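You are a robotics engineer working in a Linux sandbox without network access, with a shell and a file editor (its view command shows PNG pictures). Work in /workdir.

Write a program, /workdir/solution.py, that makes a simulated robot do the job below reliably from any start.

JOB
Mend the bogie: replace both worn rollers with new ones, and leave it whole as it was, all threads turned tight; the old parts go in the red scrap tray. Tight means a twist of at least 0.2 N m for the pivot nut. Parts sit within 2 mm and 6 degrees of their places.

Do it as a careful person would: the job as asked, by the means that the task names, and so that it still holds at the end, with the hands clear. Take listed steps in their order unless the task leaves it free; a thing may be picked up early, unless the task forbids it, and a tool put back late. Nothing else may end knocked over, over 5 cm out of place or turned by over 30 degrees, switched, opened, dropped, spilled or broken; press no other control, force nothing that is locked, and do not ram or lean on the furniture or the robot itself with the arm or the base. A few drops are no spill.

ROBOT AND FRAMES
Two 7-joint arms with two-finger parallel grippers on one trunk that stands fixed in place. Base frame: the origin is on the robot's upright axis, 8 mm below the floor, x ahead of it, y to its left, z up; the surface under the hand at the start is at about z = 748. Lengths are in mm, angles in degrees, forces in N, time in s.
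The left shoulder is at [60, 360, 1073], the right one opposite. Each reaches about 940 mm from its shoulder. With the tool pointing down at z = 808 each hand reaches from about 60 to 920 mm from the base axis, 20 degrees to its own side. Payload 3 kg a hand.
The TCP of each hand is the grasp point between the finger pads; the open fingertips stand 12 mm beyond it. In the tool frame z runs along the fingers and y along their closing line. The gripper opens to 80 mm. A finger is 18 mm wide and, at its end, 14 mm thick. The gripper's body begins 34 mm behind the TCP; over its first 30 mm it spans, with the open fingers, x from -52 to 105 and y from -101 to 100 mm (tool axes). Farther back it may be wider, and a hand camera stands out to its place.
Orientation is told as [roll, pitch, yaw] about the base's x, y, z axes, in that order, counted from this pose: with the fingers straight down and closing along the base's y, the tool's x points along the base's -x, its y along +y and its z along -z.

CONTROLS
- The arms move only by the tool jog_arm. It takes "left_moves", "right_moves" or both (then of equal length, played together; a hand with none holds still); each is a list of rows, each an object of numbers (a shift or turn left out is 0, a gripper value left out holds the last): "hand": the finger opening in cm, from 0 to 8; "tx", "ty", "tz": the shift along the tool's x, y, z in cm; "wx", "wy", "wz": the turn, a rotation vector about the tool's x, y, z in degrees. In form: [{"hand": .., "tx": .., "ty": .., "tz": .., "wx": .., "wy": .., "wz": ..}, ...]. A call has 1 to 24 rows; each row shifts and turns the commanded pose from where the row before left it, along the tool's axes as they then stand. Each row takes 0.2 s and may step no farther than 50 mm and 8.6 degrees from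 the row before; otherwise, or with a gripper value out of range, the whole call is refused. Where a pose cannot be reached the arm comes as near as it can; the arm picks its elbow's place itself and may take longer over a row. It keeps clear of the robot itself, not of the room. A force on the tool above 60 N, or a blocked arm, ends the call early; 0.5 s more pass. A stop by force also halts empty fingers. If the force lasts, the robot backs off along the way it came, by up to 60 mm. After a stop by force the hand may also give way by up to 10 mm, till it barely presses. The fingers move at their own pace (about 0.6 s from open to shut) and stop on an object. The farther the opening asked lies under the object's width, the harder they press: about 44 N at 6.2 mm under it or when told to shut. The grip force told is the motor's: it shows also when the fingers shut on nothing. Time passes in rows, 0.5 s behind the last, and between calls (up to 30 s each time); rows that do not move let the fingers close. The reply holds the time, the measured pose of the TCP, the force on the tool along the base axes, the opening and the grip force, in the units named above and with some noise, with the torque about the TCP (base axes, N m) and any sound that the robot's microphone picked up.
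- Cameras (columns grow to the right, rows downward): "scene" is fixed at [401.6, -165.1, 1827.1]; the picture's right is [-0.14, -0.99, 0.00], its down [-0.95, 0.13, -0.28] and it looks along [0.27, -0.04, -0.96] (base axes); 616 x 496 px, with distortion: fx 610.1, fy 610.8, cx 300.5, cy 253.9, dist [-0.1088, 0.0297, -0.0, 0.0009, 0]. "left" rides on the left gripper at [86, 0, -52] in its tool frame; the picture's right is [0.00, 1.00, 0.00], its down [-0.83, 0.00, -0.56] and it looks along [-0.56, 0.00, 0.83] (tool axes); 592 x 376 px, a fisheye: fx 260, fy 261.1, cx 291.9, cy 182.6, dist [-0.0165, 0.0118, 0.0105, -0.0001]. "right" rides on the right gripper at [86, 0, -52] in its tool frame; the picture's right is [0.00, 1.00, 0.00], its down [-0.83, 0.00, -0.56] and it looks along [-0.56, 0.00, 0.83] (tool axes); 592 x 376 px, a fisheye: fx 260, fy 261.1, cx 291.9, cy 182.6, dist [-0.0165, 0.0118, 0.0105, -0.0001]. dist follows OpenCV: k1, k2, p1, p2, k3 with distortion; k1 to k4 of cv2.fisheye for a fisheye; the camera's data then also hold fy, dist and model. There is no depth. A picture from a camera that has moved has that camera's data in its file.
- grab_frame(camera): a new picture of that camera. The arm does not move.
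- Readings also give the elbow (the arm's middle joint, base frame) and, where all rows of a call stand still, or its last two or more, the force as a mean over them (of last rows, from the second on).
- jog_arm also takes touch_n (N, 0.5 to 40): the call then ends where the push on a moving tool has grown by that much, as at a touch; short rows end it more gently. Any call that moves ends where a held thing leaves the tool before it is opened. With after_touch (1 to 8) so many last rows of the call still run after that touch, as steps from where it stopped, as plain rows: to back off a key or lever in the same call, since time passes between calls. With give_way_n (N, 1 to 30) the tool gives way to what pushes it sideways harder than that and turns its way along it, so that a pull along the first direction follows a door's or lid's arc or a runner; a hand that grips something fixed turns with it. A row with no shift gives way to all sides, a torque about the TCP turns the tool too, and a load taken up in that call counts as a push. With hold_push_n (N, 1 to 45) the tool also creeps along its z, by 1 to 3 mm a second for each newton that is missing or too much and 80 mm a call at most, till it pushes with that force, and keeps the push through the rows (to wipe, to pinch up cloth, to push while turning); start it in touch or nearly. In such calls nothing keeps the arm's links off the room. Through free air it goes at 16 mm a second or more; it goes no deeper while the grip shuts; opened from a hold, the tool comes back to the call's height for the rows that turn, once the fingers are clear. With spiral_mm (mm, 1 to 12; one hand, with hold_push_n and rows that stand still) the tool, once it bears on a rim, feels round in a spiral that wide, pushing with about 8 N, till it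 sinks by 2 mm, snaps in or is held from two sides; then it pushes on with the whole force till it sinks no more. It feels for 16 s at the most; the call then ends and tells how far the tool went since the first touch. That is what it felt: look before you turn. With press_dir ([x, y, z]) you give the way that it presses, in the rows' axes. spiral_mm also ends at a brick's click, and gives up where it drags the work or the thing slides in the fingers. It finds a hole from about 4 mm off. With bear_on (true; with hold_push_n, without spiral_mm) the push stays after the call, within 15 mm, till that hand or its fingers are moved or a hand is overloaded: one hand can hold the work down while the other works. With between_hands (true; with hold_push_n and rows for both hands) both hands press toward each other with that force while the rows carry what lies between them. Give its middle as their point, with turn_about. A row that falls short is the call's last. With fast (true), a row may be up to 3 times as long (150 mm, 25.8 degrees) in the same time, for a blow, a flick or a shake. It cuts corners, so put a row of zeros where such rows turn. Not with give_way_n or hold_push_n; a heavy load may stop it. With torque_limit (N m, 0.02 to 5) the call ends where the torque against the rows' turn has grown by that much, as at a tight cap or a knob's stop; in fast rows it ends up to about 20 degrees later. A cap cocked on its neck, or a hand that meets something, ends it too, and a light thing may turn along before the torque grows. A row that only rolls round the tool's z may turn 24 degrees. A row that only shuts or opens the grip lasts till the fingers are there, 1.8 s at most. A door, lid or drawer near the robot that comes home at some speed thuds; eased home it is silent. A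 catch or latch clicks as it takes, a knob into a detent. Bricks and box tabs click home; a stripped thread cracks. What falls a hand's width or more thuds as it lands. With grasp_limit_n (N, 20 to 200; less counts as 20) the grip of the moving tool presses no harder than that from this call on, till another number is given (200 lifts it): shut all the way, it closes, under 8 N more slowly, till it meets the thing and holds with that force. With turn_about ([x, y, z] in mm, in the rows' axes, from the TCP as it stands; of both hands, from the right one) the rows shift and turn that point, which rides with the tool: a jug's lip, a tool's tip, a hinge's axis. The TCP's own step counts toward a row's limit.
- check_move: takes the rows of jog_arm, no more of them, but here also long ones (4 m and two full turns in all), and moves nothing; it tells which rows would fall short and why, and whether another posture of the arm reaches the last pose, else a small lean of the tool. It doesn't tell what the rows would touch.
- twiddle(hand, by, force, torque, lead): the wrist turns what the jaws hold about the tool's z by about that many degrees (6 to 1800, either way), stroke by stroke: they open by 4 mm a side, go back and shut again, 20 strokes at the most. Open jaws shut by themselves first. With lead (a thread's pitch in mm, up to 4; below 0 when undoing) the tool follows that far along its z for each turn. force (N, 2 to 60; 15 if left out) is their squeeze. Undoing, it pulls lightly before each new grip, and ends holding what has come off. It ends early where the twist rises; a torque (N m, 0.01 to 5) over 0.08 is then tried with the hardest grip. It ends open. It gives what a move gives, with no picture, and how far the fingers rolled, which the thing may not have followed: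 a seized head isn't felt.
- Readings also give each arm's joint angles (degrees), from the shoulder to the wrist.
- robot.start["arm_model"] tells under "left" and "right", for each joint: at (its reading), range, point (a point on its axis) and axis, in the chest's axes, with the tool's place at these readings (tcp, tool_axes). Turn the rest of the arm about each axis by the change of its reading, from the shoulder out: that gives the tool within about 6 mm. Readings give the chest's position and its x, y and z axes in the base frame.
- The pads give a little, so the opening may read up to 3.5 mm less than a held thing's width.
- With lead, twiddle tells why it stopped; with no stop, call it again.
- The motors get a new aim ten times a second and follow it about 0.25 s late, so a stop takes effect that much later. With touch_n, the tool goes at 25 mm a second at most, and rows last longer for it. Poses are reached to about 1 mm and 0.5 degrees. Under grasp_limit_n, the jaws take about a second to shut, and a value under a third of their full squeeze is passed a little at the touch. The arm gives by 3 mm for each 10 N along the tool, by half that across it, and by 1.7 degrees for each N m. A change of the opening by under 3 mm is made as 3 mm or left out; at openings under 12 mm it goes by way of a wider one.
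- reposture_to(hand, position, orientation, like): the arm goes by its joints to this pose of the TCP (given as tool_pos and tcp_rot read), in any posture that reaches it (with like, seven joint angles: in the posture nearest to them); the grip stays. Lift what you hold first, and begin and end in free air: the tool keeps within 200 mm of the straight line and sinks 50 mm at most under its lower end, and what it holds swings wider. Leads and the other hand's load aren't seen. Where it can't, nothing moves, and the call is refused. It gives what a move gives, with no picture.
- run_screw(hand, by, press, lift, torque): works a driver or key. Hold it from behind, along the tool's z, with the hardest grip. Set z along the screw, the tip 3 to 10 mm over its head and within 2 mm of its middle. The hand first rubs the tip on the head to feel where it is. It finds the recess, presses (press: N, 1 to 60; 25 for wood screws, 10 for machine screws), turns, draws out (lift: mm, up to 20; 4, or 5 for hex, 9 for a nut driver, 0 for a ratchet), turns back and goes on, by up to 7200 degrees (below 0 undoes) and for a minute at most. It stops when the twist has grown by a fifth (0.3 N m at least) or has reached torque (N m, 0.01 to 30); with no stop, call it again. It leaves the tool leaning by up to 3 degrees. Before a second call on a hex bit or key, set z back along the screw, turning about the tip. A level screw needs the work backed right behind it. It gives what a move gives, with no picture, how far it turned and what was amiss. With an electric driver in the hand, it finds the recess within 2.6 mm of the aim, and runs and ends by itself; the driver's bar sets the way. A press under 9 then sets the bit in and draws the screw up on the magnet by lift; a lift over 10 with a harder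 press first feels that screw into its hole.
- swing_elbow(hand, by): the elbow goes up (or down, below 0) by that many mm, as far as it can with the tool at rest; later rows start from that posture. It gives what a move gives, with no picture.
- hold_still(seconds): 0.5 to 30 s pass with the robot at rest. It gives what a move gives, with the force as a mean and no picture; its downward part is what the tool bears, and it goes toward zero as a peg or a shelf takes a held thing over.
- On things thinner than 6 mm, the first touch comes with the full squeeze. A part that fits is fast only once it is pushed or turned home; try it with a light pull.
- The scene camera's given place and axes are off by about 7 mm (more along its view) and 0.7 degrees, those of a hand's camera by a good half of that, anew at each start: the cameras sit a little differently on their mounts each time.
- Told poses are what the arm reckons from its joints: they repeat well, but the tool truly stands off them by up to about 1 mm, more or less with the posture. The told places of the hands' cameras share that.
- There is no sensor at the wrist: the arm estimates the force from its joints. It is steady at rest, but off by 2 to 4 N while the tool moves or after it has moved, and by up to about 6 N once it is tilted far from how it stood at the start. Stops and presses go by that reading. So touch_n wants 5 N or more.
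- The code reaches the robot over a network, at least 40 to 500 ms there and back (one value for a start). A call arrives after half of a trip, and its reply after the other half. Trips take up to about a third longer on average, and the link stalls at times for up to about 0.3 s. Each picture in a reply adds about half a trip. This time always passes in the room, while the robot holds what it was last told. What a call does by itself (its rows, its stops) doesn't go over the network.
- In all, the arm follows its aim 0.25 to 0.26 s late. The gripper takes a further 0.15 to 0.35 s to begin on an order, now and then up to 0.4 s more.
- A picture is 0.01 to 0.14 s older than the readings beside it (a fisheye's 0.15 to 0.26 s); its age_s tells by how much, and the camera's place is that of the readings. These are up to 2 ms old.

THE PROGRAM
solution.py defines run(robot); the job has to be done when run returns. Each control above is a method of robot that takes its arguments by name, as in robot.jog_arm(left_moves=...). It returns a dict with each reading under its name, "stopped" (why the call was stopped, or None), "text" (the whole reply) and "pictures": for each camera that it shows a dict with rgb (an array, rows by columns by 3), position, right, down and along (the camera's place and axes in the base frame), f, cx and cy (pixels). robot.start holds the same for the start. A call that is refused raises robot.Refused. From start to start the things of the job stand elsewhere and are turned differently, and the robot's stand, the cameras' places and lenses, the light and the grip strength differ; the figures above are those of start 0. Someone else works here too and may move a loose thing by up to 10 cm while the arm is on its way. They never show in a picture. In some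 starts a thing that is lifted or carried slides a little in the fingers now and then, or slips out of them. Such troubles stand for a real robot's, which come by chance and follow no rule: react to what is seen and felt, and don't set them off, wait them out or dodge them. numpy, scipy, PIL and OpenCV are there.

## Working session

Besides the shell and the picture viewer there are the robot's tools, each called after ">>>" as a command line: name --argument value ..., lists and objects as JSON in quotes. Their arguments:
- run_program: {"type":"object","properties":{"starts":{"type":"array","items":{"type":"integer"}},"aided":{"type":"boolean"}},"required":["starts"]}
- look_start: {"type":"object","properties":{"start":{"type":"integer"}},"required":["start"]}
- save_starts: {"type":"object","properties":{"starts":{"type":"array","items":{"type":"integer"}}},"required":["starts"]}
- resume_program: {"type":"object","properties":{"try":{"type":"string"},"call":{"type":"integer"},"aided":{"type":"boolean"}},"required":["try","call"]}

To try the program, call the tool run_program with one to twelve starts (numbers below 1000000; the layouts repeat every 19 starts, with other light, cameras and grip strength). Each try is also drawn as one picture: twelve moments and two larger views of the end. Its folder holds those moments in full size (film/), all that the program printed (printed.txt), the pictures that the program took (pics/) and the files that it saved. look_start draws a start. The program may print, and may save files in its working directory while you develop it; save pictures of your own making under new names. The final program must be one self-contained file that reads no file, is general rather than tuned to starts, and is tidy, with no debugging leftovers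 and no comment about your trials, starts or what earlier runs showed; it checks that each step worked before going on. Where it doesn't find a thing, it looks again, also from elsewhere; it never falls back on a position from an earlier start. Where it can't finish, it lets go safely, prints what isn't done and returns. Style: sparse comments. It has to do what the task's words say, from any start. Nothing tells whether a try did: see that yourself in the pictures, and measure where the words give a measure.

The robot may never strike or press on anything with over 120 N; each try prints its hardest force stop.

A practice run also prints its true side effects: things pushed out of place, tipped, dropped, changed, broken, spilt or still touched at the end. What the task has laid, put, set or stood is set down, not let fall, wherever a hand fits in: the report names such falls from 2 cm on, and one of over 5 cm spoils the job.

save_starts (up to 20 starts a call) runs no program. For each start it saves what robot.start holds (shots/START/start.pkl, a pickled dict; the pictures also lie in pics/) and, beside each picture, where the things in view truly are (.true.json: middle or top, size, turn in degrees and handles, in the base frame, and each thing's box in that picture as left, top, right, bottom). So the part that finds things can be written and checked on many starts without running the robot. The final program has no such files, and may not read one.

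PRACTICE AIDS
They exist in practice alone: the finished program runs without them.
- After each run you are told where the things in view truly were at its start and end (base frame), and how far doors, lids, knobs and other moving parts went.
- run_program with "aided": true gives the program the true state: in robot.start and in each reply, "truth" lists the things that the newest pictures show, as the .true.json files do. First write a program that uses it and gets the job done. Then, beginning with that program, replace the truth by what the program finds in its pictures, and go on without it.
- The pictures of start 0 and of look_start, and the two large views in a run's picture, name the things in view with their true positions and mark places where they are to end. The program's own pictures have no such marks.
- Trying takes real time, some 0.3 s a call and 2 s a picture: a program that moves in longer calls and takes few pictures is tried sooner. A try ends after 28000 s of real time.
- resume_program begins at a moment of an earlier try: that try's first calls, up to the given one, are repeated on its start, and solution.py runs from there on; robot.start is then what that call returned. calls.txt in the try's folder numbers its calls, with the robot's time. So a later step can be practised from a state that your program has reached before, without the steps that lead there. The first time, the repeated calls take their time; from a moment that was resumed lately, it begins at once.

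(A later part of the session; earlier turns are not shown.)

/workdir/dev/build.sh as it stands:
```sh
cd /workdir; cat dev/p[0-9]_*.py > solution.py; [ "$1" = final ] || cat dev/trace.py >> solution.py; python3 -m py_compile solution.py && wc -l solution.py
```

>>> run_program --starts '[500,501,502,503,504,505,506,507,508,509,510,511]'

```text
start 500: the program ran to its end; ended at 712 s after 246 calls; force stops 0; side effects: none; picture: runs/052_start500/film.png
truly, at the start (base frame, mm): side plate middle [747.0, 51.0, 835.0], turned -86.0 degrees; new roller middle [763.0, 249.0, 761.0], turned -11.0 degrees; new roller middle [635.0, 297.0, 761.0], turned -10.0 degrees; pivot nut middle [747.0, 51.0, 849.0], turned 81.0 degrees; worn roller middle [743.0, 99.0, 799.0], turned -86.0 degrees; worn roller middle [750.0, 3.0, 799.0], turned -86.0 degrees; red scrap tray top [776.0, -167.0, 735.0], turned -86.0 degrees
truly, at the end (base frame, mm): side plate middle [747.0, 51.0, 835.0], turned -86.0 degrees; new roller middle [744.0, 99.0, 799.0], turned -37.0 degrees; new roller middle [750.0, 3.0, 799.0], turned -50.0 degrees; pivot nut middle [747.0, 51.0, 848.0], turned -40.0 degrees; worn roller middle [773.0, -115.0, 765.0], turned -71.0 degrees; worn roller middle [781.0, -221.0, 765.0], turned -71.0 degrees; red scrap tray top [776.0, -167.0, 735.0], turned -86.0 degrees
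The bogie is mended.

start 501: the program ran to its end; ended at 806 s after 241 calls; force stops 0; side effects: none; picture: runs/052_start501/film.png
truly, at the start (base frame, mm): side plate middle [762.0, 68.0, 840.0], turned -87.0 degrees; new roller middle [852.0, 252.0, 766.0], turned 73.0 degrees; new roller middle [781.0, 410.0, 766.0], turned -165.0 degrees; pivot nut middle [762.0, 68.0, 853.0], turned -87.0 degrees; worn roller middle [760.0, 116.0, 804.0], turned -87.0 degrees; worn roller middle [764.0, 20.0, 804.0], turned -87.0 degrees; red scrap tray top [787.0, -151.0, 740.0], turned -87.0 degrees; red steel tray middle [787.0, -151.0, 754.0], turned -87.0 degrees
truly, at the end (base frame, mm): side plate middle [762.0, 68.0, 840.0], turned -87.0 degrees; new roller middle [760.0, 116.0, 804.0], turned 30.0 degrees; new roller middle [764.0, 20.0, 804.0], turned 139.0 degrees; pivot nut middle [762.0, 68.0, 853.0], turned 22.0 degrees; worn roller middle [786.0, -101.0, 770.0], turned -88.0 degrees; worn roller middle [791.0, -206.0, 770.0], turned -72.0 degrees; red scrap tray top [787.0, -151.0, 740.0], turned -87.0 degrees
The bogie is mended.

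start 502: the program ran to its end; ended at 864 s after 307 calls; force stops 0; side effects: none; picture: runs/052_start502/film.png
truly, at the start (base frame, mm): side plate middle [769.0, -121.0, 853.0], turned -93.0 degrees; new roller middle [827.0, 204.0, 779.0], turned 91.0 degrees; new roller middle [615.0, -39.0, 779.0], turned -13.0 degrees; pivot nut middle [769.0, -121.0, 869.0], turned -168.0 degrees; worn roller middle [771.0, -73.0, 817.0], turned -93.0 degrees; worn roller middle [766.0, -169.0, 817.0], turned -93.0 degrees; red scrap tray top [773.0, -341.0, 753.0], turned -93.0 degrees; red steel tray middle [773.0, -341.0, 767.0], turned -93.0 degrees
truly, at the end (base frame, mm): side plate middle [769.0, -121.0, 853.0], turned -93.0 degrees; new roller middle [771.0, -73.0, 817.0], turned 59.0 degrees; new roller middle [766.0, -169.0, 817.0], turned -121.0 degrees; pivot nut middle [769.0, -121.0, 865.0], turned 74.0 degrees; worn roller middle [777.0, -289.0, 783.0], turned -122.0 degrees; worn roller middle [774.0, -394.0, 783.0], turned -108.0 degrees; red scrap tray top [773.0, -341.0, 753.0], turned -93.0 degrees; red steel tray middle [773.0, -341.0, 767.0], turned -93.0 degrees
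The bogie is mended.

start 503: the program ran to its end; ended at 825 s after 322 calls; force stops 0; side effects: none; picture: runs/052_start503/film.png
truly, at the start (base frame, mm): side plate middle [776.0, -106.0, 835.0], turned -90.0 degrees; new roller middle [853.0, 126.0, 761.0], turned 106.0 degrees; new roller middle [668.0, -16.0, 761.0], turned -92.0 degrees; pivot nut middle [776.0, -106.0, 851.0], turned -169.0 degrees; worn roller middle [775.0, -58.0, 799.0], turned -90.0 degrees; worn roller middle [776.0, -154.0, 799.0], turned -90.0 degrees; red scrap tray top [791.0, -326.0, 735.0], turned -90.0 degrees; red steel tray middle [791.0, -326.0, 749.0], turned -90.0 degrees
truly, at the end (base frame, mm): side plate middle [776.0, -106.0, 835.0], turned 90.0 degrees; new roller middle [775.0, -58.0, 799.0], turned 61.0 degrees; new roller middle [775.0, -155.0, 799.0], turned -165.0 degrees; pivot nut middle [776.0, -106.0, 847.0], turned -105.0 degrees; worn roller middle [791.0, -275.0, 765.0], turned -147.0 degrees; worn roller middle [793.0, -380.0, 765.0], turned -103.0 degrees; red scrap tray top [791.0, -326.0, 735.0], turned -90.0 degrees
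The bogie is mended.

start 504: the program ran to its end; ended at 635 s after 235 calls; force stops 0; side effects: none; picture: runs/052_start504/film.png
truly, at the start (base frame, mm): side plate middle [797.0, -102.0, 853.0], turned -96.0 degrees; new roller middle [655.0, -99.0, 779.0], turned 64.0 degrees; new roller middle [738.0, 141.0, 779.0], turned 61.0 degrees; pivot nut middle [797.0, -102.0, 870.0], turned -106.0 degrees; worn roller middle [802.0, -54.0, 817.0], turned -96.0 degrees; worn roller middle [792.0, -149.0, 817.0], turned -96.0 degrees; red scrap tray top [788.0, -322.0, 753.0], turned -96.0 degrees
truly, at the end (base frame, mm): side plate middle [797.0, -102.0, 853.0], turned -96.0 degrees; new roller middle [802.0, -54.0, 817.0], turned 73.0 degrees; new roller middle [791.0, -150.0, 817.0], turned 70.0 degrees; pivot nut middle [797.0, -102.0, 866.0], turned -115.0 degrees; worn roller middle [795.0, -270.0, 783.0], turned -111.0 degrees; worn roller middle [783.0, -373.0, 783.0], turned -77.0 degrees; red scrap tray top [789.0, -322.0, 753.0], turned -96.0 degrees
The bogie is mended.

start 505: the program ran to its end; ended at 769 s after 276 calls; force stops 0; side effects: none; picture: runs/052_start505/film.png
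truly, at the start (base frame, mm): side plate middle [760.0, -116.0, 839.0], turned -94.0 degrees; new roller middle [651.0, -13.0, 765.0], turned -66.0 degrees; new roller middle [764.0, 181.0, 765.0], turned 65.0 degrees; pivot nut middle [760.0, -116.0, 854.0], turned -16.0 degrees; worn roller middle [764.0, -68.0, 803.0], turned -94.0 degrees; worn roller middle [756.0, -164.0, 803.0], turned -94.0 degrees; red scrap tray top [758.0, -337.0, 739.0], turned -94.0 degrees; red steel tray middle [758.0, -337.0, 753.0], turned -94.0 degrees
truly, at the end (base frame, mm): side plate middle [760.0, -116.0, 839.0], turned -94.0 degrees; new roller middle [756.0, -164.0, 803.0], turned -40.0 degrees; new roller middle [764.0, -69.0, 803.0], turned 31.0 degrees; pivot nut middle [760.0, -116.0, 851.0], turned -164.0 degrees; worn roller middle [764.0, -285.0, 769.0], turned -124.0 degrees; worn roller middle [754.0, -390.0, 769.0], turned -112.0 degrees; red scrap tray top [758.0, -337.0, 739.0], turned -94.0 degrees; red steel tray middle [758.0, -337.0, 753.0], turned -94.0 degrees
The bogie is mended.

start 506: the program ran to its end; ended at 691 s after 250 calls; force stops 0; side effects: none; picture: runs/052_start506/film.png
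truly, at the start (base frame, mm): side plate middle [768.0, -54.0, 851.0], turned -87.0 degrees; new roller middle [756.0, 102.0, 777.0], turned 79.0 degrees; new roller middle [749.0, 262.0, 777.0], turned 144.0 degrees; pivot nut middle [768.0, -54.0, 867.0], turned 78.0 degrees; worn roller middle [766.0, -6.0, 815.0], turned -87.0 degrees; worn roller middle [770.0, -102.0, 815.0], turned -87.0 degrees; red scrap tray top [793.0, -273.0, 751.0], turned -87.0 degrees
truly, at the end (base frame, mm): side plate middle [768.0, -54.0, 851.0], turned -87.0 degrees; new roller middle [766.0, -6.0, 815.0], turned 66.0 degrees; new roller middle [770.0, -102.0, 815.0], turned 146.0 degrees; pivot nut middle [768.0, -54.0, 864.0], turned -102.0 degrees; worn roller middle [792.0, -221.0, 781.0], turned -118.0 degrees; worn roller middle [795.0, -326.0, 781.0], turned -72.0 degrees; red scrap tray top [793.0, -273.0, 751.0], turned -87.0 degrees
The bogie is mended.

start 507: the program ran to its end; ended at 834 s after 294 calls; force stops 0; side effects: none; picture: runs/052_start507/film.png
truly, at the start (base frame, mm): side plate middle [768.0, -119.0, 839.0], turned -97.0 degrees; new roller middle [866.0, -32.0, 765.0], turned -17.0 degrees; new roller middle [710.0, 183.0, 765.0], turned -158.0 degrees; pivot nut middle [768.0, -119.0, 854.0], turned 64.0 degrees; worn roller middle [773.0, -71.0, 803.0], turned -97.0 degrees; worn roller middle [762.0, -167.0, 803.0], turned -97.0 degrees; red scrap tray top [757.0, -339.0, 739.0], turned -97.0 degrees; red steel tray middle [757.0, -339.0, 753.0], turned -97.0 degrees
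truly, at the end (base frame, mm): side plate middle [768.0, -119.0, 839.0], turned -96.0 degrees; new roller middle [762.0, -167.0, 803.0], turned -4.0 degrees; new roller middle [773.0, -71.0, 803.0], turned 168.0 degrees; pivot nut middle [768.0, -119.0, 851.0], turned -51.0 degrees; worn roller middle [727.0, -272.0, 769.0], turned -115.0 degrees; worn roller middle [750.0, -391.0, 769.0], turned -112.0 degrees; red scrap tray top [757.0, -339.0, 739.0], turned -97.0 degrees; red steel tray middle [757.0, -339.0, 753.0], turned -97.0 degrees
The bogie is mended.

start 508: the program ran to its end; ended at 664 s after 238 calls; force stops 0; side effects: none; picture: runs/052_start508/film.png
truly, at the start (base frame, mm): side plate middle [757.0, -96.0, 853.0], turned -94.0 degrees; new roller middle [846.0, 51.0, 779.0], turned -41.0 degrees; new roller middle [619.0, -12.0, 779.0], turned 90.0 degrees; pivot nut middle [757.0, -96.0, 869.0], turned 91.0 degrees; worn roller middle [761.0, -48.0, 817.0], turned -94.0 degrees; worn roller middle [754.0, -144.0, 817.0], turned -94.0 degrees; red scrap tray top [757.0, -316.0, 753.0], turned -94.0 degrees
truly, at the end (base frame, mm): side plate middle [757.0, -96.0, 853.0], turned -94.0 degrees; new roller middle [761.0, -48.0, 817.0], turned -59.0 degrees; new roller middle [754.0, -144.0, 817.0], turned -19.0 degrees; pivot nut middle [757.0, -96.0, 865.0], turned -107.0 degrees; worn roller middle [762.0, -265.0, 783.0], turned -124.0 degrees; worn roller middle [756.0, -369.0, 783.0], turned -109.0 degrees; red scrap tray top [757.0, -316.0, 753.0], turned -94.0 degrees; red steel tray middle [757.0, -316.0, 767.0], turned -94.0 degrees
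The bogie is mended.

start 509: the program ran to its end; ended at 647 s after 246 calls; force stops 0; side effects: none; picture: runs/052_start509/film.png
truly, at the start (base frame, mm): side plate middle [773.0, -78.0, 844.0], turned -91.0 degrees; new roller middle [814.0, 115.0, 770.0], turned 128.0 degrees; new roller middle [639.0, 200.0, 770.0], turned -115.0 degrees; pivot nut middle [773.0, -78.0, 859.0], turned 121.0 degrees; worn roller middle [774.0, -30.0, 808.0], turned -91.0 degrees; worn roller middle [772.0, -126.0, 808.0], turned -91.0 degrees; red scrap tray top [784.0, -298.0, 744.0], turned -91.0 degrees; red steel tray middle [784.0, -298.0, 758.0], turned -91.0 degrees
truly, at the end (base frame, mm): side plate middle [773.0, -78.0, 844.0], turned -91.0 degrees; new roller middle [774.0, -30.0, 808.0], turned 111.0 degrees; new roller middle [773.0, -126.0, 808.0], turned -102.0 degrees; pivot nut middle [773.0, -78.0, 856.0], turned -162.0 degrees; worn roller middle [786.0, -245.0, 774.0], turned -121.0 degrees; worn roller middle [783.0, -351.0, 774.0], turned -61.0 degrees; red scrap tray top [785.0, -298.0, 744.0], turned -91.0 degrees
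The bogie is mended.

start 510: the program ran to its end; ended at 717 s after 252 calls; force stops 0; side effects: none; picture: runs/052_start510/film.png
truly, at the start (base frame, mm): side plate middle [780.0, -147.0, 837.0], turned -95.0 degrees; new roller middle [813.0, 127.0, 763.0], turned -104.0 degrees; new roller middle [824.0, 26.0, 763.0], turned 112.0 degrees; pivot nut middle [780.0, -147.0, 849.0], turned -95.0 degrees; worn roller middle [785.0, -99.0, 801.0], turned -95.0 degrees; worn roller middle [776.0, -195.0, 801.0], turned -95.0 degrees; red scrap tray top [774.0, -367.0, 737.0], turned -95.0 degrees
truly, at the end (base frame, mm): side plate middle [781.0, -147.0, 837.0], turned -96.0 degrees; new roller middle [785.0, -99.0, 801.0], turned -140.0 degrees; new roller middle [776.0, -194.0, 801.0], turned 121.0 degrees; pivot nut middle [780.0, -147.0, 849.0], turned -49.0 degrees; worn roller middle [781.0, -315.0, 767.0], turned -126.0 degrees; worn roller middle [769.0, -420.0, 767.0], turned -110.0 degrees; red scrap tray top [776.0, -367.0, 737.0], turned -95.0 degrees
The bogie is mended.

start 511: the program ran to its end; ended at 736 s after 254 calls; force stops 0; side effects: none; picture: runs/052_start511/film.png
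truly, at the start (base frame, mm): side plate middle [744.0, -17.0, 844.0], turned -91.0 degrees; new roller middle [905.0, 265.0, 770.0], turned -65.0 degrees; new roller middle [724.0, 204.0, 770.0], turned -61.0 degrees; pivot nut middle [744.0, -17.0, 857.0], turned 40.0 degrees; worn roller middle [745.0, 31.0, 808.0], turned -91.0 degrees; worn roller middle [744.0, -65.0, 808.0], turned -91.0 degrees; red scrap tray top [756.0, -237.0, 744.0], turned -91.0 degrees; red steel tray middle [756.0, -237.0, 758.0], turned -91.0 degrees
truly, at the end (base frame, mm): side plate middle [745.0, -17.0, 844.0], turned -91.0 degrees; new roller middle [745.0, 31.0, 808.0], turned -111.0 degrees; new roller middle [744.0, -65.0, 808.0], turned -93.0 degrees; pivot nut middle [744.0, -17.0, 857.0], turned -106.0 degrees; worn roller middle [757.0, -184.0, 774.0], turned -121.0 degrees; worn roller middle [757.0, -291.0, 774.0], turned -60.0 degrees; red scrap tray top [756.0, -237.0, 744.0], turned -91.0 degrees
The bogie is mended.
```

```bash
cd /workdir; grep -c hold_still runs/052_*/calls.txt; grep -n hold_still runs/052_start503/calls.txt; ls runs/052_start503 runs/052_start503/film; ls runs/052_start503/pics | grep png | tr '\n' ' '
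```

```text
runs/052_start500/calls.txt:0
runs/052_start501/calls.txt:0
runs/052_start502/calls.txt:1
runs/052_start503/calls.txt:4
runs/052_start504/calls.txt:0
runs/052_start505/calls.txt:1
runs/052_start506/calls.txt:0
runs/052_start507/calls.txt:1
runs/052_start508/calls.txt:0
runs/052_start509/calls.txt:0
runs/052_start510/calls.txt:0
runs/052_start511/calls.txt:0
50:50 206.4 s hold_still
69:69 249.4 s hold_still
120:120 342.0 s hold_still
140:140 384.4 s hold_still
runs/052_start503:
calls.txt
film
film.png
pics
printed.txt
solution.py

runs/052_start503/film:
00_0s.png
01_19s.png
02_39s.png
03_130s.png
04_209s.png
05_249s.png
06_301s.png
07_357s.png
08_420s.png
09_523s.png
10_668s.png
11_825s.png
000_left.png 000_right.png 000_scene.png 004_left.png 008_right.png 012_left.png 016_left.png 021_right.png 024_right.png 026_right.png 029_right.png 031_right.png 040_right.png 052_right.png 060_right.png 068_right.png 070_right.png 073_right.png 082_right.png 090_right.png 092_right.png 094_right.png 098_right.png 100_right.png 102_right.png 105_right.png 108_right.png 113_right.png 115_right.png 124_right.png 126_right.png 129_right.png 136_right.png 139_right.png 147_right.png 150_right.png 152_right.png 161_right.png 168_right.png 170_right.png 173_right.png 175_right.png 178_right.png 183_right.png 185_right.png 192_right.png 195_right.png 197_right.png 200_right.png 204_right.png 206_right.png 211_right.png 215_left.png 219_left.png 222_left.png 225_left.png 227_left.png 239_left.png 243_right.png 245_right.png 248_right.png 251_right.png 254_right.png 261_right.png 264_right.png 266_right.png 269_right.png 273_right.png 275_right.png 281_right.png 285_right.png 290_right.png 294_right.png 304_right.png 315_right.png 326_right.png 336_right.png 346_right.png 355_right.png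 
```

View /workdir/runs/052_start503/film.png

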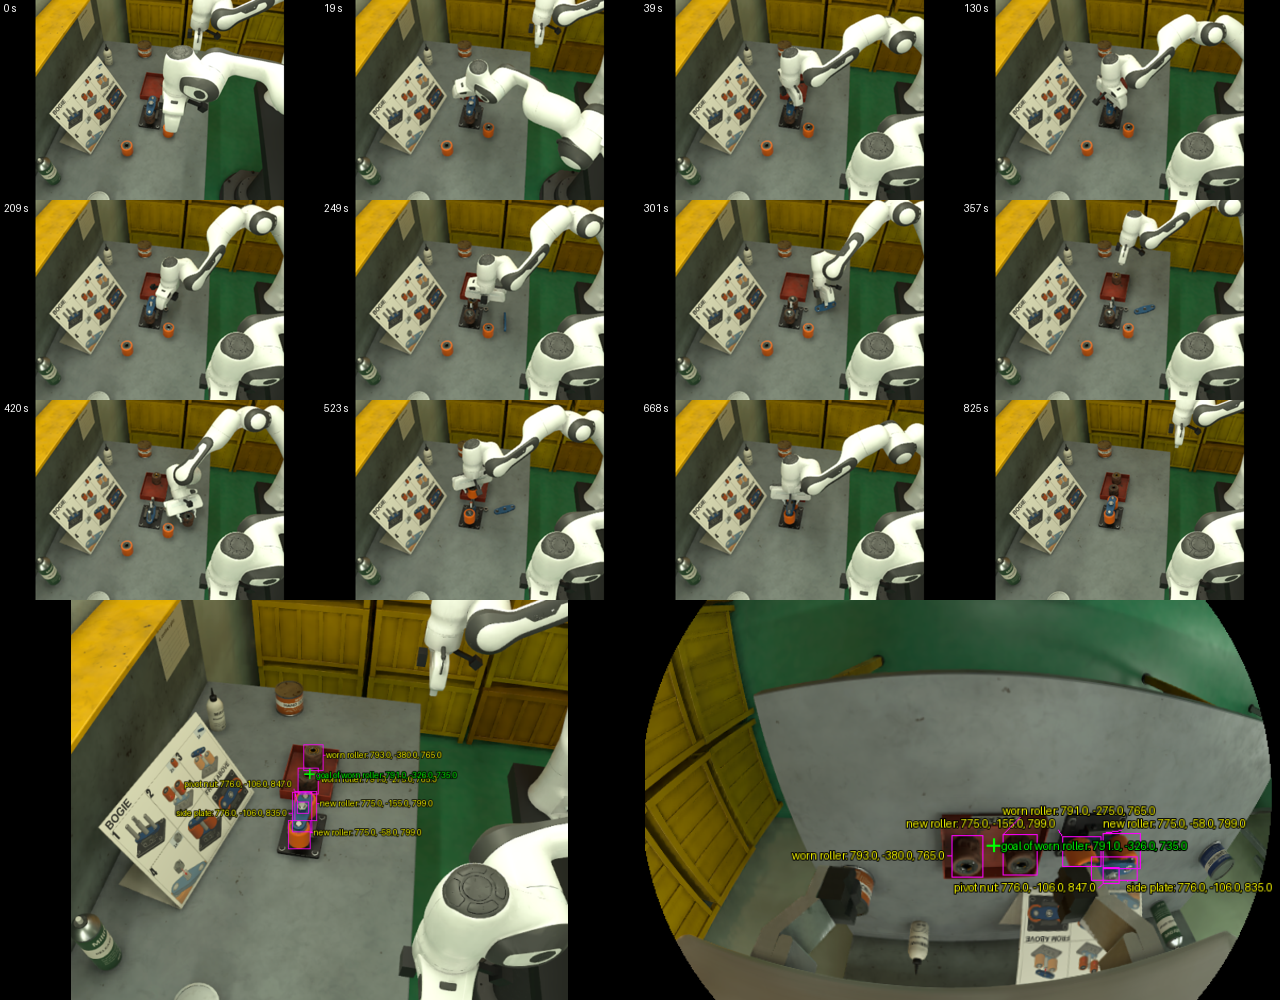

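```bash
cd /workdir; python3 - <<'E'
import cv2,numpy as np
ims=[]
for n in ('026','040','098','100','102','105','108','266','269','281','294','346'):
    im=cv2.imread(f'runs/052_start503/pics/{n}_right.png'); im=np.clip(im*(115/np.median(im)),0,255).astype(np.uint8)
    im=cv2.resize(im[20:300,96:496],None,fx=1.2,fy=1.2,interpolation=cv2.INTER_CUBIC); cv2.putText(im,n,(4,18),0,0.6,(0,255,255),2); ims.append(im)
cv2.imwrite('v/a.png',np.vstack([np.hstack(ims[k:k+4]) for k in (0,4,8)]))
E
```

```text
(no output)
```

View /workdir/v/a.png

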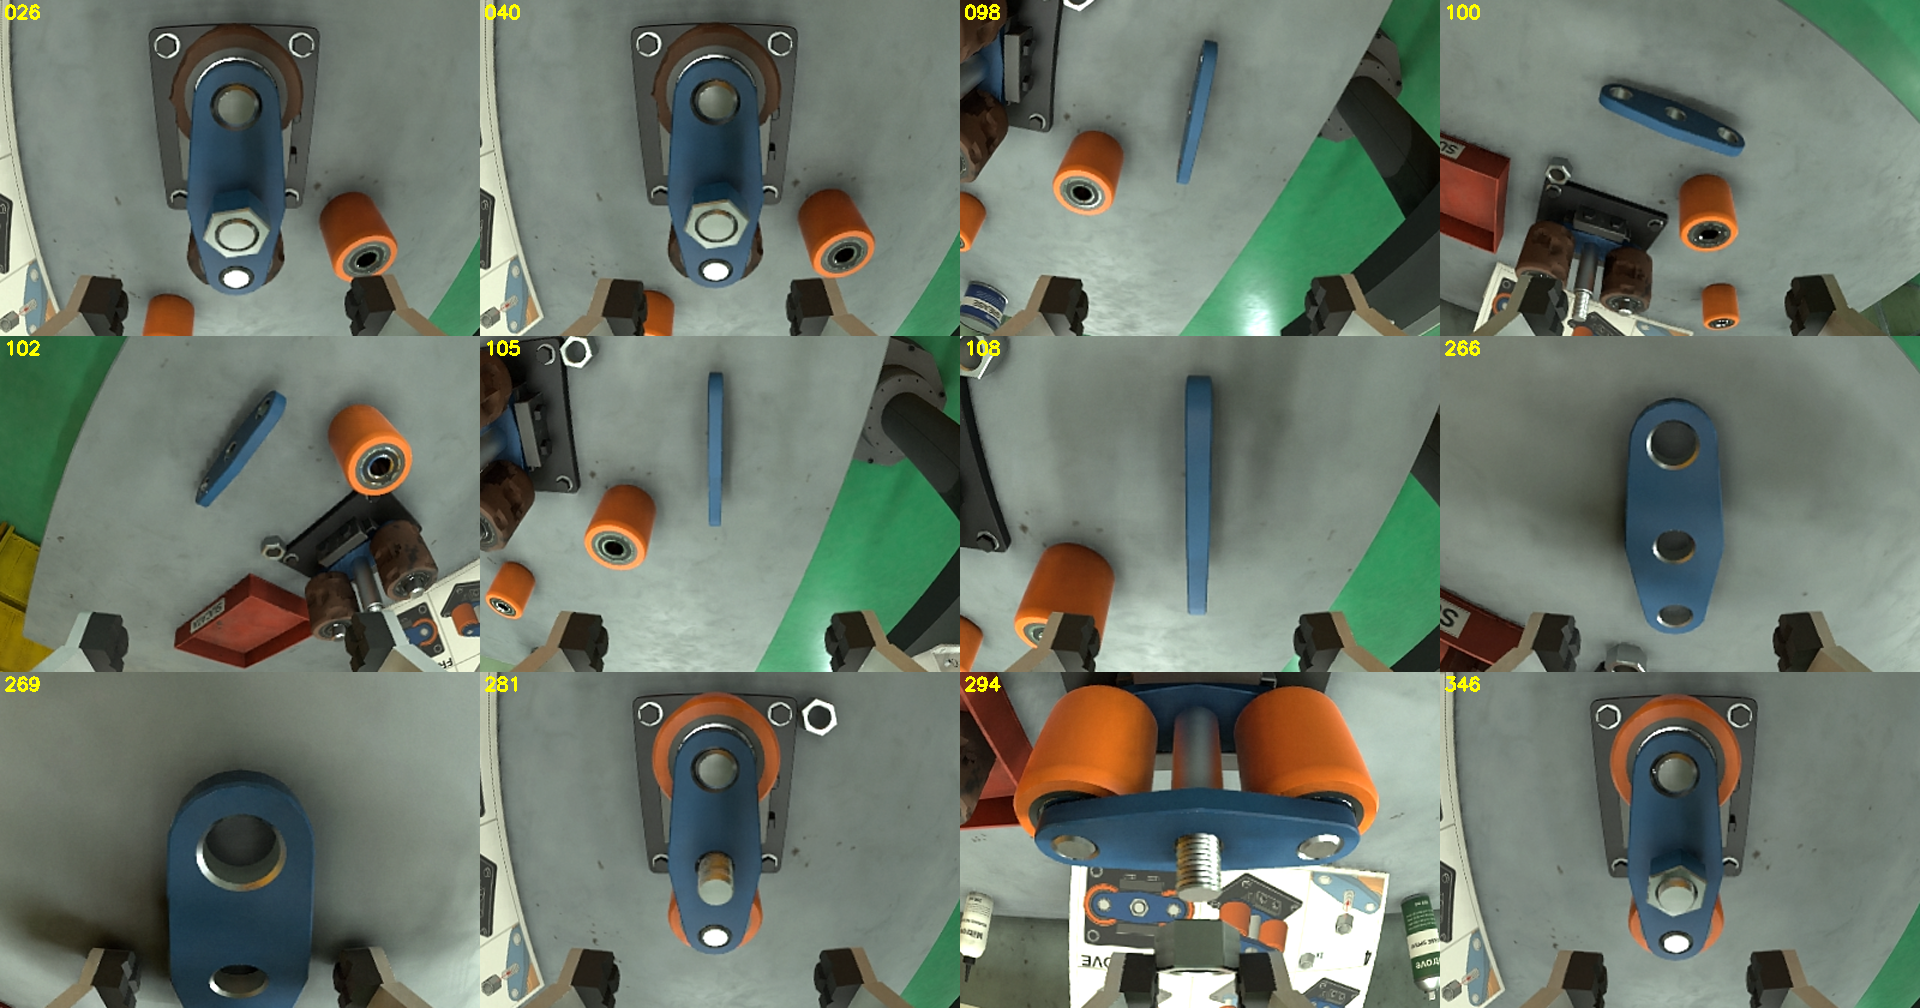

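>>> run_program --starts '[512,513,514,515,516,517,518,519,520,521,522,523]'

```text
start 512: the program ran to its end; ended at 659 s after 229 calls; force stops 0; side effects: none; picture: runs/053_start512/film.png
truly, at the start (base frame, mm): side plate middle [772.0, -219.0, 844.0], turned -95.0 degrees; new roller middle [770.0, -64.0, 770.0], turned -120.0 degrees; new roller middle [836.0, 40.0, 770.0], turned 162.0 degrees; pivot nut middle [772.0, -219.0, 858.0], turned 138.0 degrees; worn roller middle [776.0, -171.0, 808.0], turned -95.0 degrees; worn roller middle [767.0, -267.0, 808.0], turned -95.0 degrees; red scrap tray top [767.0, -439.0, 744.0], turned -95.0 degrees
truly, at the end (base frame, mm): side plate middle [772.0, -219.0, 844.0], turned -95.0 degrees; new roller middle [776.0, -171.0, 808.0], turned -96.0 degrees; new roller middle [768.0, -267.0, 808.0], turned -159.0 degrees; pivot nut middle [772.0, -219.0, 857.0], turned 128.0 degrees; worn roller middle [772.0, -386.0, 774.0], turned -125.0 degrees; worn roller middle [762.0, -492.0, 774.0], turned -65.0 degrees; red scrap tray top [768.0, -440.0, 744.0], turned -95.0 degrees; red steel tray middle [768.0, -440.0, 758.0], turned -95.0 degrees
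The bogie is mended.

start 513: the program ran to its end; ended at 728 s after 256 calls; force stops 0; side effects: none; picture: runs/053_start513/film.png
truly, at the start (base frame, mm): side plate middle [740.0, -228.0, 852.0], turned -97.0 degrees; new roller middle [660.0, -120.0, 778.0], turned -164.0 degrees; new roller middle [831.0, -90.0, 778.0], turned -111.0 degrees; pivot nut middle [740.0, -228.0, 865.0], turned -97.0 degrees; worn roller middle [745.0, -181.0, 816.0], turned -97.0 degrees; worn roller middle [734.0, -276.0, 816.0], turned -97.0 degrees; red scrap tray top [728.0, -449.0, 752.0], turned -97.0 degrees; red steel tray middle [728.0, -449.0, 766.0], turned -97.0 degrees
truly, at the end (base frame, mm): side plate middle [740.0, -228.0, 852.0], turned -97.0 degrees; new roller middle [746.0, -181.0, 816.0], turned -126.0 degrees; new roller middle [734.0, -276.0, 816.0], turned -89.0 degrees; pivot nut middle [740.0, -228.0, 865.0], turned -117.0 degrees; worn roller middle [734.0, -396.0, 782.0], turned -127.0 degrees; worn roller middle [723.0, -501.0, 782.0], turned -67.0 degrees; red scrap tray top [729.0, -449.0, 752.0], turned -97.0 degrees; red steel tray middle [729.0, -449.0, 766.0], turned -97.0 degrees
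The bogie is mended.

start 514: the program ran to its end; ended at 769 s after 241 calls; force stops 0; side effects: none; picture: runs/053_start514/film.png
truly, at the start (base frame, mm): side plate middle [756.0, 94.0, 842.0], turned -85.0 degrees; new roller middle [646.0, 251.0, 768.0], turned -109.0 degrees; new roller middle [800.0, 271.0, 768.0], turned 84.0 degrees; pivot nut middle [756.0, 94.0, 854.0], turned -85.0 degrees; worn roller middle [752.0, 142.0, 806.0], turned -85.0 degrees; worn roller middle [761.0, 46.0, 806.0], turned -85.0 degrees; red scrap tray top [792.0, -124.0, 742.0], turned -85.0 degrees; red steel tray middle [792.0, -124.0, 756.0], turned -85.0 degrees
truly, at the end (base frame, mm): side plate middle [756.0, 94.0, 842.0], turned -85.0 degrees; new roller middle [761.0, 46.0, 806.0], turned -148.0 degrees; new roller middle [752.0, 142.0, 806.0], turned 59.0 degrees; pivot nut middle [756.0, 94.0, 854.0], turned 23.0 degrees; worn roller middle [789.0, -74.0, 772.0], turned -85.0 degrees; worn roller middle [797.0, -173.0, 772.0], turned -70.0 degrees; red scrap tray top [792.0, -124.0, 742.0], turned -85.0 degrees
The bogie is mended.

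start 515: the program ran to its end; ended at 520 s after 198 calls; force stops 0; side effects: none; picture: runs/053_start515/film.png
truly, at the start (base frame, mm): side plate middle [775.0, -38.0, 834.0], turned -96.0 degrees; new roller middle [699.0, 157.0, 760.0], turned 174.0 degrees; new roller middle [824.0, 199.0, 760.0], turned -71.0 degrees; pivot nut middle [775.0, -38.0, 847.0], turned -2.0 degrees; worn roller middle [781.0, 10.0, 798.0], turned -96.0 degrees; worn roller middle [770.0, -86.0, 798.0], turned -96.0 degrees; red scrap tray top [766.0, -258.0, 734.0], turned -96.0 degrees; red steel tray middle [766.0, -258.0, 748.0], turned -96.0 degrees
truly, at the end (base frame, mm): side plate middle [776.0, -38.0, 834.0], turned -96.0 degrees; new roller middle [770.0, -86.0, 798.0], turned -177.0 degrees; new roller middle [781.0, 10.0, 798.0], turned -122.0 degrees; pivot nut middle [617.0, -78.0, 738.0], turned -120.0 degrees; worn roller middle [772.0, -208.0, 764.0], turned -112.0 degrees; worn roller middle [764.0, -312.0, 764.0], turned -81.0 degrees; red scrap tray top [766.0, -258.0, 734.0], turned -96.0 degrees
Stopped because the side plate could not be brought to its place; there is no place for the side plate. Not done: fit the new rollers and the side plate; fit the nut and turn it tight; check the scrap tray.

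start 516: the program ran to its end; ended at 805 s after 269 calls; force stops 0; side effects: none; picture: runs/053_start516/film.png
truly, at the start (base frame, mm): side plate middle [778.0, 70.0, 841.0], turned -84.0 degrees; new roller middle [620.0, 100.0, 767.0], turned 15.0 degrees; new roller middle [671.0, 338.0, 767.0], turned 16.0 degrees; pivot nut middle [778.0, 70.0, 854.0], turned -84.0 degrees; worn roller middle [773.0, 118.0, 805.0], turned -84.0 degrees; worn roller middle [782.0, 22.0, 805.0], turned -84.0 degrees; red scrap tray top [814.0, -147.0, 741.0], turned -84.0 degrees; red steel tray middle [814.0, -147.0, 755.0], turned -84.0 degrees
truly, at the end (base frame, mm): side plate middle [777.0, 70.0, 841.0], turned -84.0 degrees; new roller middle [773.0, 118.0, 805.0], turned 5.0 degrees; new roller middle [782.0, 22.0, 805.0], turned -23.0 degrees; pivot nut middle [778.0, 70.0, 854.0], turned -36.0 degrees; worn roller middle [771.0, -89.0, 771.0], turned -40.0 degrees; worn roller middle [820.0, -199.0, 771.0], turned -84.0 degrees; red scrap tray top [814.0, -147.0, 741.0], turned -84.0 degrees
The bogie is mended.

start 517: the program ran to its end; ended at 789 s after 261 calls; force stops 0; side effects: none; picture: runs/053_start517/film.png
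truly, at the start (base frame, mm): side plate middle [738.0, -128.0, 835.0], turned -96.0 degrees; new roller middle [692.0, 14.0, 761.0], turned 65.0 degrees; new roller middle [812.0, 175.0, 761.0], turned 118.0 degrees; pivot nut middle [738.0, -128.0, 851.0], turned 132.0 degrees; worn roller middle [743.0, -80.0, 799.0], turned -96.0 degrees; worn roller middle [732.0, -176.0, 799.0], turned -96.0 degrees; red scrap tray top [729.0, -348.0, 735.0], turned -96.0 degrees; red steel tray middle [729.0, -348.0, 749.0], turned -96.0 degrees
truly, at the end (base frame, mm): side plate middle [738.0, -128.0, 835.0], turned -96.0 degrees; new roller middle [733.0, -176.0, 799.0], turned -77.0 degrees; new roller middle [743.0, -80.0, 799.0], turned 116.0 degrees; pivot nut middle [738.0, -128.0, 848.0], turned 130.0 degrees; worn roller middle [735.0, -296.0, 765.0], turned -126.0 degrees; worn roller middle [723.0, -401.0, 765.0], turned -111.0 degrees; red scrap tray top [729.0, -348.0, 735.0], turned -96.0 degrees; red steel tray middle [729.0, -348.0, 749.0], turned -96.0 degrees
The bogie is mended.

start 518: the program ran to its end; ended at 657 s after 235 calls; force stops 0; side effects: none; picture: runs/053_start518/film.png
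truly, at the start (base frame, mm): side plate middle [762.0, -30.0, 843.0], turned -93.0 degrees; new roller middle [846.0, 232.0, 769.0], turned -14.0 degrees; new roller middle [715.0, 267.0, 769.0], turned -160.0 degrees; pivot nut middle [762.0, -30.0, 860.0], turned -172.0 degrees; worn roller middle [764.0, 18.0, 807.0], turned -93.0 degrees; worn roller middle [759.0, -78.0, 807.0], turned -93.0 degrees; red scrap tray top [766.0, -250.0, 743.0], turned -93.0 degrees; red steel tray middle [766.0, -250.0, 757.0], turned -93.0 degrees
truly, at the end (base frame, mm): side plate middle [761.0, -30.0, 843.0], turned -93.0 degrees; new roller middle [764.0, 18.0, 807.0], turned -62.0 degrees; new roller middle [760.0, -78.0, 807.0], turned 167.0 degrees; pivot nut middle [762.0, -30.0, 856.0], turned -106.0 degrees; worn roller middle [768.0, -199.0, 773.0], turned -108.0 degrees; worn roller middle [766.0, -300.0, 773.0], turned -77.0 degrees; red scrap tray top [766.0, -250.0, 743.0], turned -93.0 degrees
The bogie is mended.

start 519: the program ran to its end; ended at 747 s after 262 calls; force stops 0; side effects: none; picture: runs/053_start519/film.png
truly, at the start (base frame, mm): side plate middle [747.0, 51.0, 835.0], turned -86.0 degrees; new roller middle [763.0, 249.0, 761.0], turned -11.0 degrees; new roller middle [635.0, 297.0, 761.0], turned -10.0 degrees; pivot nut middle [747.0, 51.0, 849.0], turned 81.0 degrees; worn roller middle [743.0, 99.0, 799.0], turned -86.0 degrees; worn roller middle [750.0, 3.0, 799.0], turned -86.0 degrees; red scrap tray top [776.0, -167.0, 735.0], turned -86.0 degrees; red steel tray middle [776.0, -167.0, 749.0], turned -86.0 degrees
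truly, at the end (base frame, mm): side plate middle [747.0, 51.0, 835.0], turned -87.0 degrees; new roller middle [744.0, 100.0, 799.0], turned -48.0 degrees; new roller middle [750.0, 4.0, 799.0], turned -51.0 degrees; pivot nut middle [747.0, 51.0, 848.0], turned 23.0 degrees; worn roller middle [774.0, -115.0, 765.0], turned -86.0 degrees; worn roller middle [780.0, -218.0, 765.0], turned -71.0 degrees; red scrap tray top [776.0, -167.0, 735.0], turned -86.0 degrees
The bogie is mended.

start 520: the program ran to its end; ended at 848 s after 278 calls; force stops 0; side effects: none; picture: runs/053_start520/film.png
truly, at the start (base frame, mm): side plate middle [762.0, 68.0, 840.0], turned -87.0 degrees; new roller middle [852.0, 252.0, 766.0], turned 73.0 degrees; new roller middle [781.0, 410.0, 766.0], turned -165.0 degrees; pivot nut middle [762.0, 68.0, 853.0], turned -87.0 degrees; worn roller middle [760.0, 116.0, 804.0], turned -87.0 degrees; worn roller middle [764.0, 20.0, 804.0], turned -87.0 degrees; red scrap tray top [787.0, -151.0, 740.0], turned -87.0 degrees; red steel tray middle [787.0, -151.0, 754.0], turned -87.0 degrees
truly, at the end (base frame, mm): side plate middle [762.0, 68.0, 840.0], turned -87.0 degrees; new roller middle [760.0, 116.0, 804.0], turned 30.0 degrees; new roller middle [764.0, 20.0, 804.0], turned 143.0 degrees; pivot nut middle [762.0, 68.0, 853.0], turned 14.0 degrees; worn roller middle [785.0, -102.0, 770.0], turned -91.0 degrees; worn roller middle [791.0, -205.0, 770.0], turned -72.0 degrees; red scrap tray top [787.0, -151.0, 740.0], turned -87.0 degrees
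The bogie is mended.

start 521: the program ran to its end; ended at 751 s after 261 calls; force stops 0; side effects: none; picture: runs/053_start521/film.png
truly, at the start (base frame, mm): side plate middle [769.0, -121.0, 853.0], turned -93.0 degrees; new roller middle [827.0, 204.0, 779.0], turned 91.0 degrees; new roller middle [615.0, -39.0, 779.0], turned -13.0 degrees; pivot nut middle [769.0, -121.0, 869.0], turned -168.0 degrees; worn roller middle [771.0, -73.0, 817.0], turned -93.0 degrees; worn roller middle [766.0, -169.0, 817.0], turned -93.0 degrees; red scrap tray top [773.0, -341.0, 753.0], turned -93.0 degrees; red steel tray middle [773.0, -341.0, 767.0], turned -93.0 degrees
truly, at the end (base frame, mm): side plate middle [769.0, -121.0, 853.0], turned -93.0 degrees; new roller middle [771.0, -73.0, 817.0], turned 59.0 degrees; new roller middle [766.0, -169.0, 817.0], turned 0.0 degrees; pivot nut middle [769.0, -121.0, 865.0], turned 175.0 degrees; worn roller middle [776.0, -289.0, 783.0], turned -123.0 degrees; worn roller middle [774.0, -392.0, 783.0], turned -107.0 degrees; red scrap tray top [773.0, -341.0, 753.0], turned -93.0 degrees; red steel tray middle [773.0, -341.0, 767.0], turned -93.0 degrees
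The bogie is mended.

start 522: the program ran to its end; ended at 677 s after 243 calls; force stops 0; side effects: none; picture: runs/053_start522/film.png
truly, at the start (base frame, mm): side plate middle [776.0, -106.0, 835.0], turned -90.0 degrees; new roller middle [853.0, 126.0, 761.0], turned 106.0 degrees; new roller middle [668.0, -16.0, 761.0], turned -92.0 degrees; pivot nut middle [776.0, -106.0, 851.0], turned -169.0 degrees; worn roller middle [775.0, -58.0, 799.0], turned -90.0 degrees; worn roller middle [776.0, -154.0, 799.0], turned -90.0 degrees; red scrap tray top [791.0, -326.0, 735.0], turned -90.0 degrees
truly, at the end (base frame, mm): side plate middle [776.0, -106.0, 835.0], turned -90.0 degrees; new roller middle [775.0, -58.0, 799.0], turned 62.0 degrees; new roller middle [776.0, -154.0, 799.0], turned -166.0 degrees; pivot nut middle [776.0, -106.0, 847.0], turned -164.0 degrees; worn roller middle [790.0, -275.0, 765.0], turned -120.0 degrees; worn roller middle [793.0, -378.0, 765.0], turned -59.0 degrees; red scrap tray top [792.0, -326.0, 735.0], turned -90.0 degrees
The bogie is mended.

start 523: the program ran to its end; ended at 799 s after 263 calls; force stops 0; side effects: none; picture: runs/053_start523/film.png
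truly, at the start (base frame, mm): side plate middle [797.0, -102.0, 853.0], turned -96.0 degrees; new roller middle [655.0, -99.0, 779.0], turned 64.0 degrees; new roller middle [738.0, 141.0, 779.0], turned 61.0 degrees; pivot nut middle [797.0, -102.0, 870.0], turned -106.0 degrees; worn roller middle [802.0, -54.0, 817.0], turned -96.0 degrees; worn roller middle [792.0, -149.0, 817.0], turned -96.0 degrees; red scrap tray top [788.0, -322.0, 753.0], turned -96.0 degrees; red steel tray middle [788.0, -322.0, 767.0], turned -96.0 degrees
truly, at the end (base frame, mm): side plate middle [796.0, -102.0, 853.0], turned -96.0 degrees; new roller middle [802.0, -54.0, 817.0], turned 88.0 degrees; new roller middle [792.0, -150.0, 817.0], turned 70.0 degrees; pivot nut middle [797.0, -102.0, 866.0], turned -123.0 degrees; worn roller middle [794.0, -272.0, 783.0], turned -111.0 degrees; worn roller middle [783.0, -375.0, 783.0], turned -81.0 degrees; red scrap tray top [788.0, -322.0, 753.0], turned -96.0 degrees
The bogie is mended.
```

```bash
cd /workdir; tail -48 runs/053_start515/calls.txt | awk '{printf "%s:%s:%s  ",$1,$2,$4}'; echo; ls runs/053_start515/pics | grep png | tail -18 | tr '\n' ' '; python3 - <<'E'
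import cv2,numpy as np,glob
ims=[]
for f in sorted(glob.glob('/workdir/runs/053_start515/pics/*.png'))[-16:-4]:
    im=cv2.imread(f); im=np.clip(im*(115/np.median(im)),0,255).astype(np.uint8)
    im=cv2.resize(im,None,fx=0.8,fy=0.8,interpolation=cv2.INTER_AREA); cv2.putText(im,f.split('/')[-1],(4,18),0,0.6,(0,255,255),2); ims.append(im)
cv2.imwrite('/workdir/v/a.png',np.vstack([np.hstack(ims[k:k+4]) for k in (0,4,8)]))
E
```

```text
151:448.4:jog_arm  152:448.7:grab_frame  153:452.8:jog_arm  154:456.1:jog_arm  155:456.5:grab_frame  156:458.2:jog_arm  157:462.0:jog_arm  158:464.0:jog_arm  159:466.1:jog_arm  160:468.2:jog_arm  161:470.1:jog_arm  162:471.6:jog_arm  163:472.9:jog_arm  164:473.3:grab_frame  165:475.0:jog_arm  166:477.2:jog_arm  167:477.6:grab_frame  168:479.9:jog_arm  169:480.4:grab_frame  170:482.2:jog_arm  171:485.5:jog_arm  172:485.9:grab_frame  173:488.2:jog_arm  174:489.7:jog_arm  175:490.1:grab_frame  176:491.6:jog_arm  177:494.5:jog_arm  178:494.8:grab_frame  179:495.7:grab_frame  180:497.0:jog_arm  181:497.4:grab_frame  182:498.9:jog_arm  183:499.4:grab_frame  184:500.8:jog_arm  185:501.1:grab_frame  186:502.8:jog_arm  187:503.2:grab_frame  188:504.5:jog_arm  189:504.9:grab_frame  190:506.2:jog_arm  191:506.6:grab_frame  192:508.1:jog_arm  193:508.5:grab_frame  194:509.8:jog_arm  195:513.2:jog_arm  196:514.5:jog_arm  197:516.2:jog_arm  198:519.9:jog_arm  
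171_right.png 174_right.png 177_right.png 180_right.png 190_right.png 193_right.png 195_right.png 198_right.png 202_right.png 205_right.png 206_right.png 208_right.png 210_right.png 212_right.png 214_right.png 216_right.png 218_right.png 220_right.png 
```

View /workdir/v/a.png

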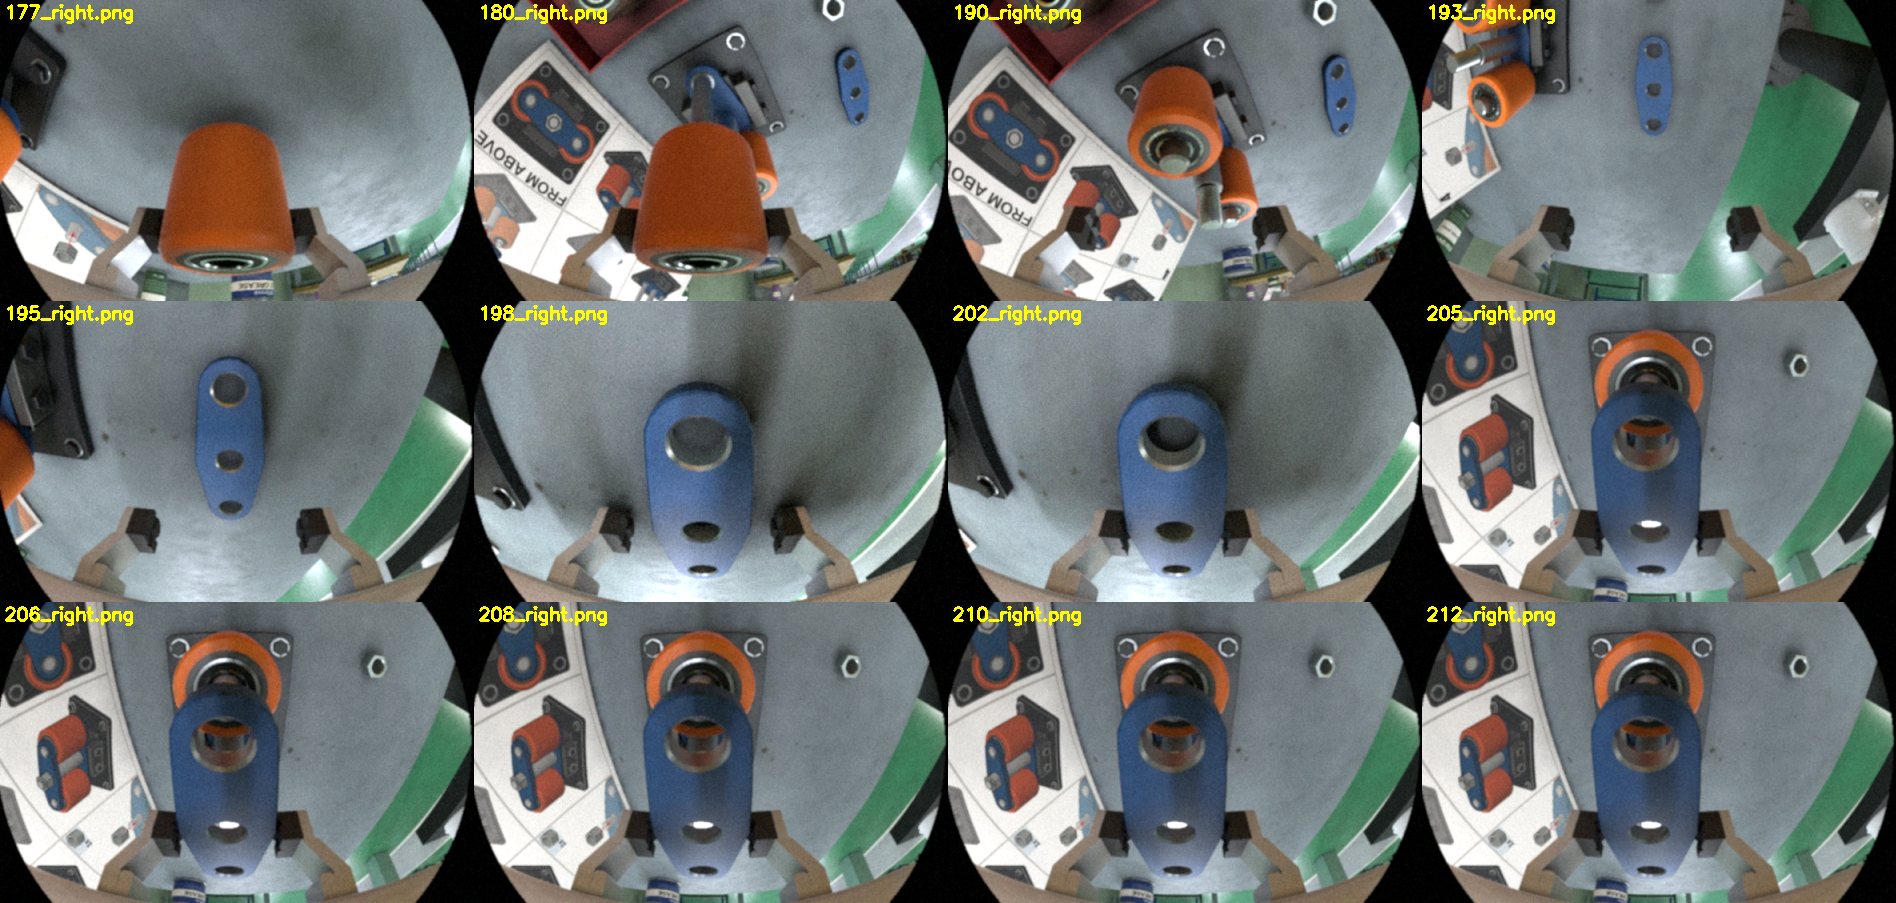

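```bash
cd /workdir; sh dev/build.sh; cat runs/053_start515/pics/205_right.json | head -c 700
```

```text
1655 solution.py
{"position": [766.1, -123.2, 934.0], "right": [-0.9945, 0.1044, -0.0043], "down": [0.0842, 0.8245, 0.5596], "along": [0.0619, 0.5561, -0.8288], "f": 260.0, "cx": 291.9, "cy": 182.6, "fy": 261.1, "dist": [-0.0165, 0.0118, 0.0105, -0.0001], "model": "fisheye", "age_s": 0.168}
```

>>> run_program --starts '[515]' --aided true

```text
start 515: the program ran to its end; ended at 811 s after 264 calls; force stops 0; side effects: none; picture: runs/054_start515/film.png
truly, at the start (base frame, mm): side plate middle [775.0, -38.0, 834.0], turned -96.0 degrees; new roller middle [699.0, 157.0, 760.0], turned 174.0 degrees; new roller middle [824.0, 199.0, 760.0], turned -71.0 degrees; pivot nut middle [775.0, -38.0, 847.0], turned -2.0 degrees; worn roller middle [781.0, 10.0, 798.0], turned -96.0 degrees; worn roller middle [770.0, -86.0, 798.0], turned -96.0 degrees; red scrap tray top [766.0, -258.0, 734.0], turned -96.0 degrees; red steel tray middle [766.0, -258.0, 748.0], turned -96.0 degrees
truly, at the end (base frame, mm): side plate middle [775.0, -38.0, 834.0], turned -96.0 degrees; new roller middle [770.0, -86.0, 798.0], turned -177.0 degrees; new roller middle [781.0, 10.0, 798.0], turned -107.0 degrees; pivot nut middle [775.0, -38.0, 847.0], turned -115.0 degrees; worn roller middle [772.0, -208.0, 764.0], turned -112.0 degrees; worn roller middle [764.0, -311.0, 764.0], turned -81.0 degrees; red scrap tray top [766.0, -258.0, 734.0], turned -96.0 degrees
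t389 TROUBLE follow the new roller is no longer where it was
The bogie is mended.
```

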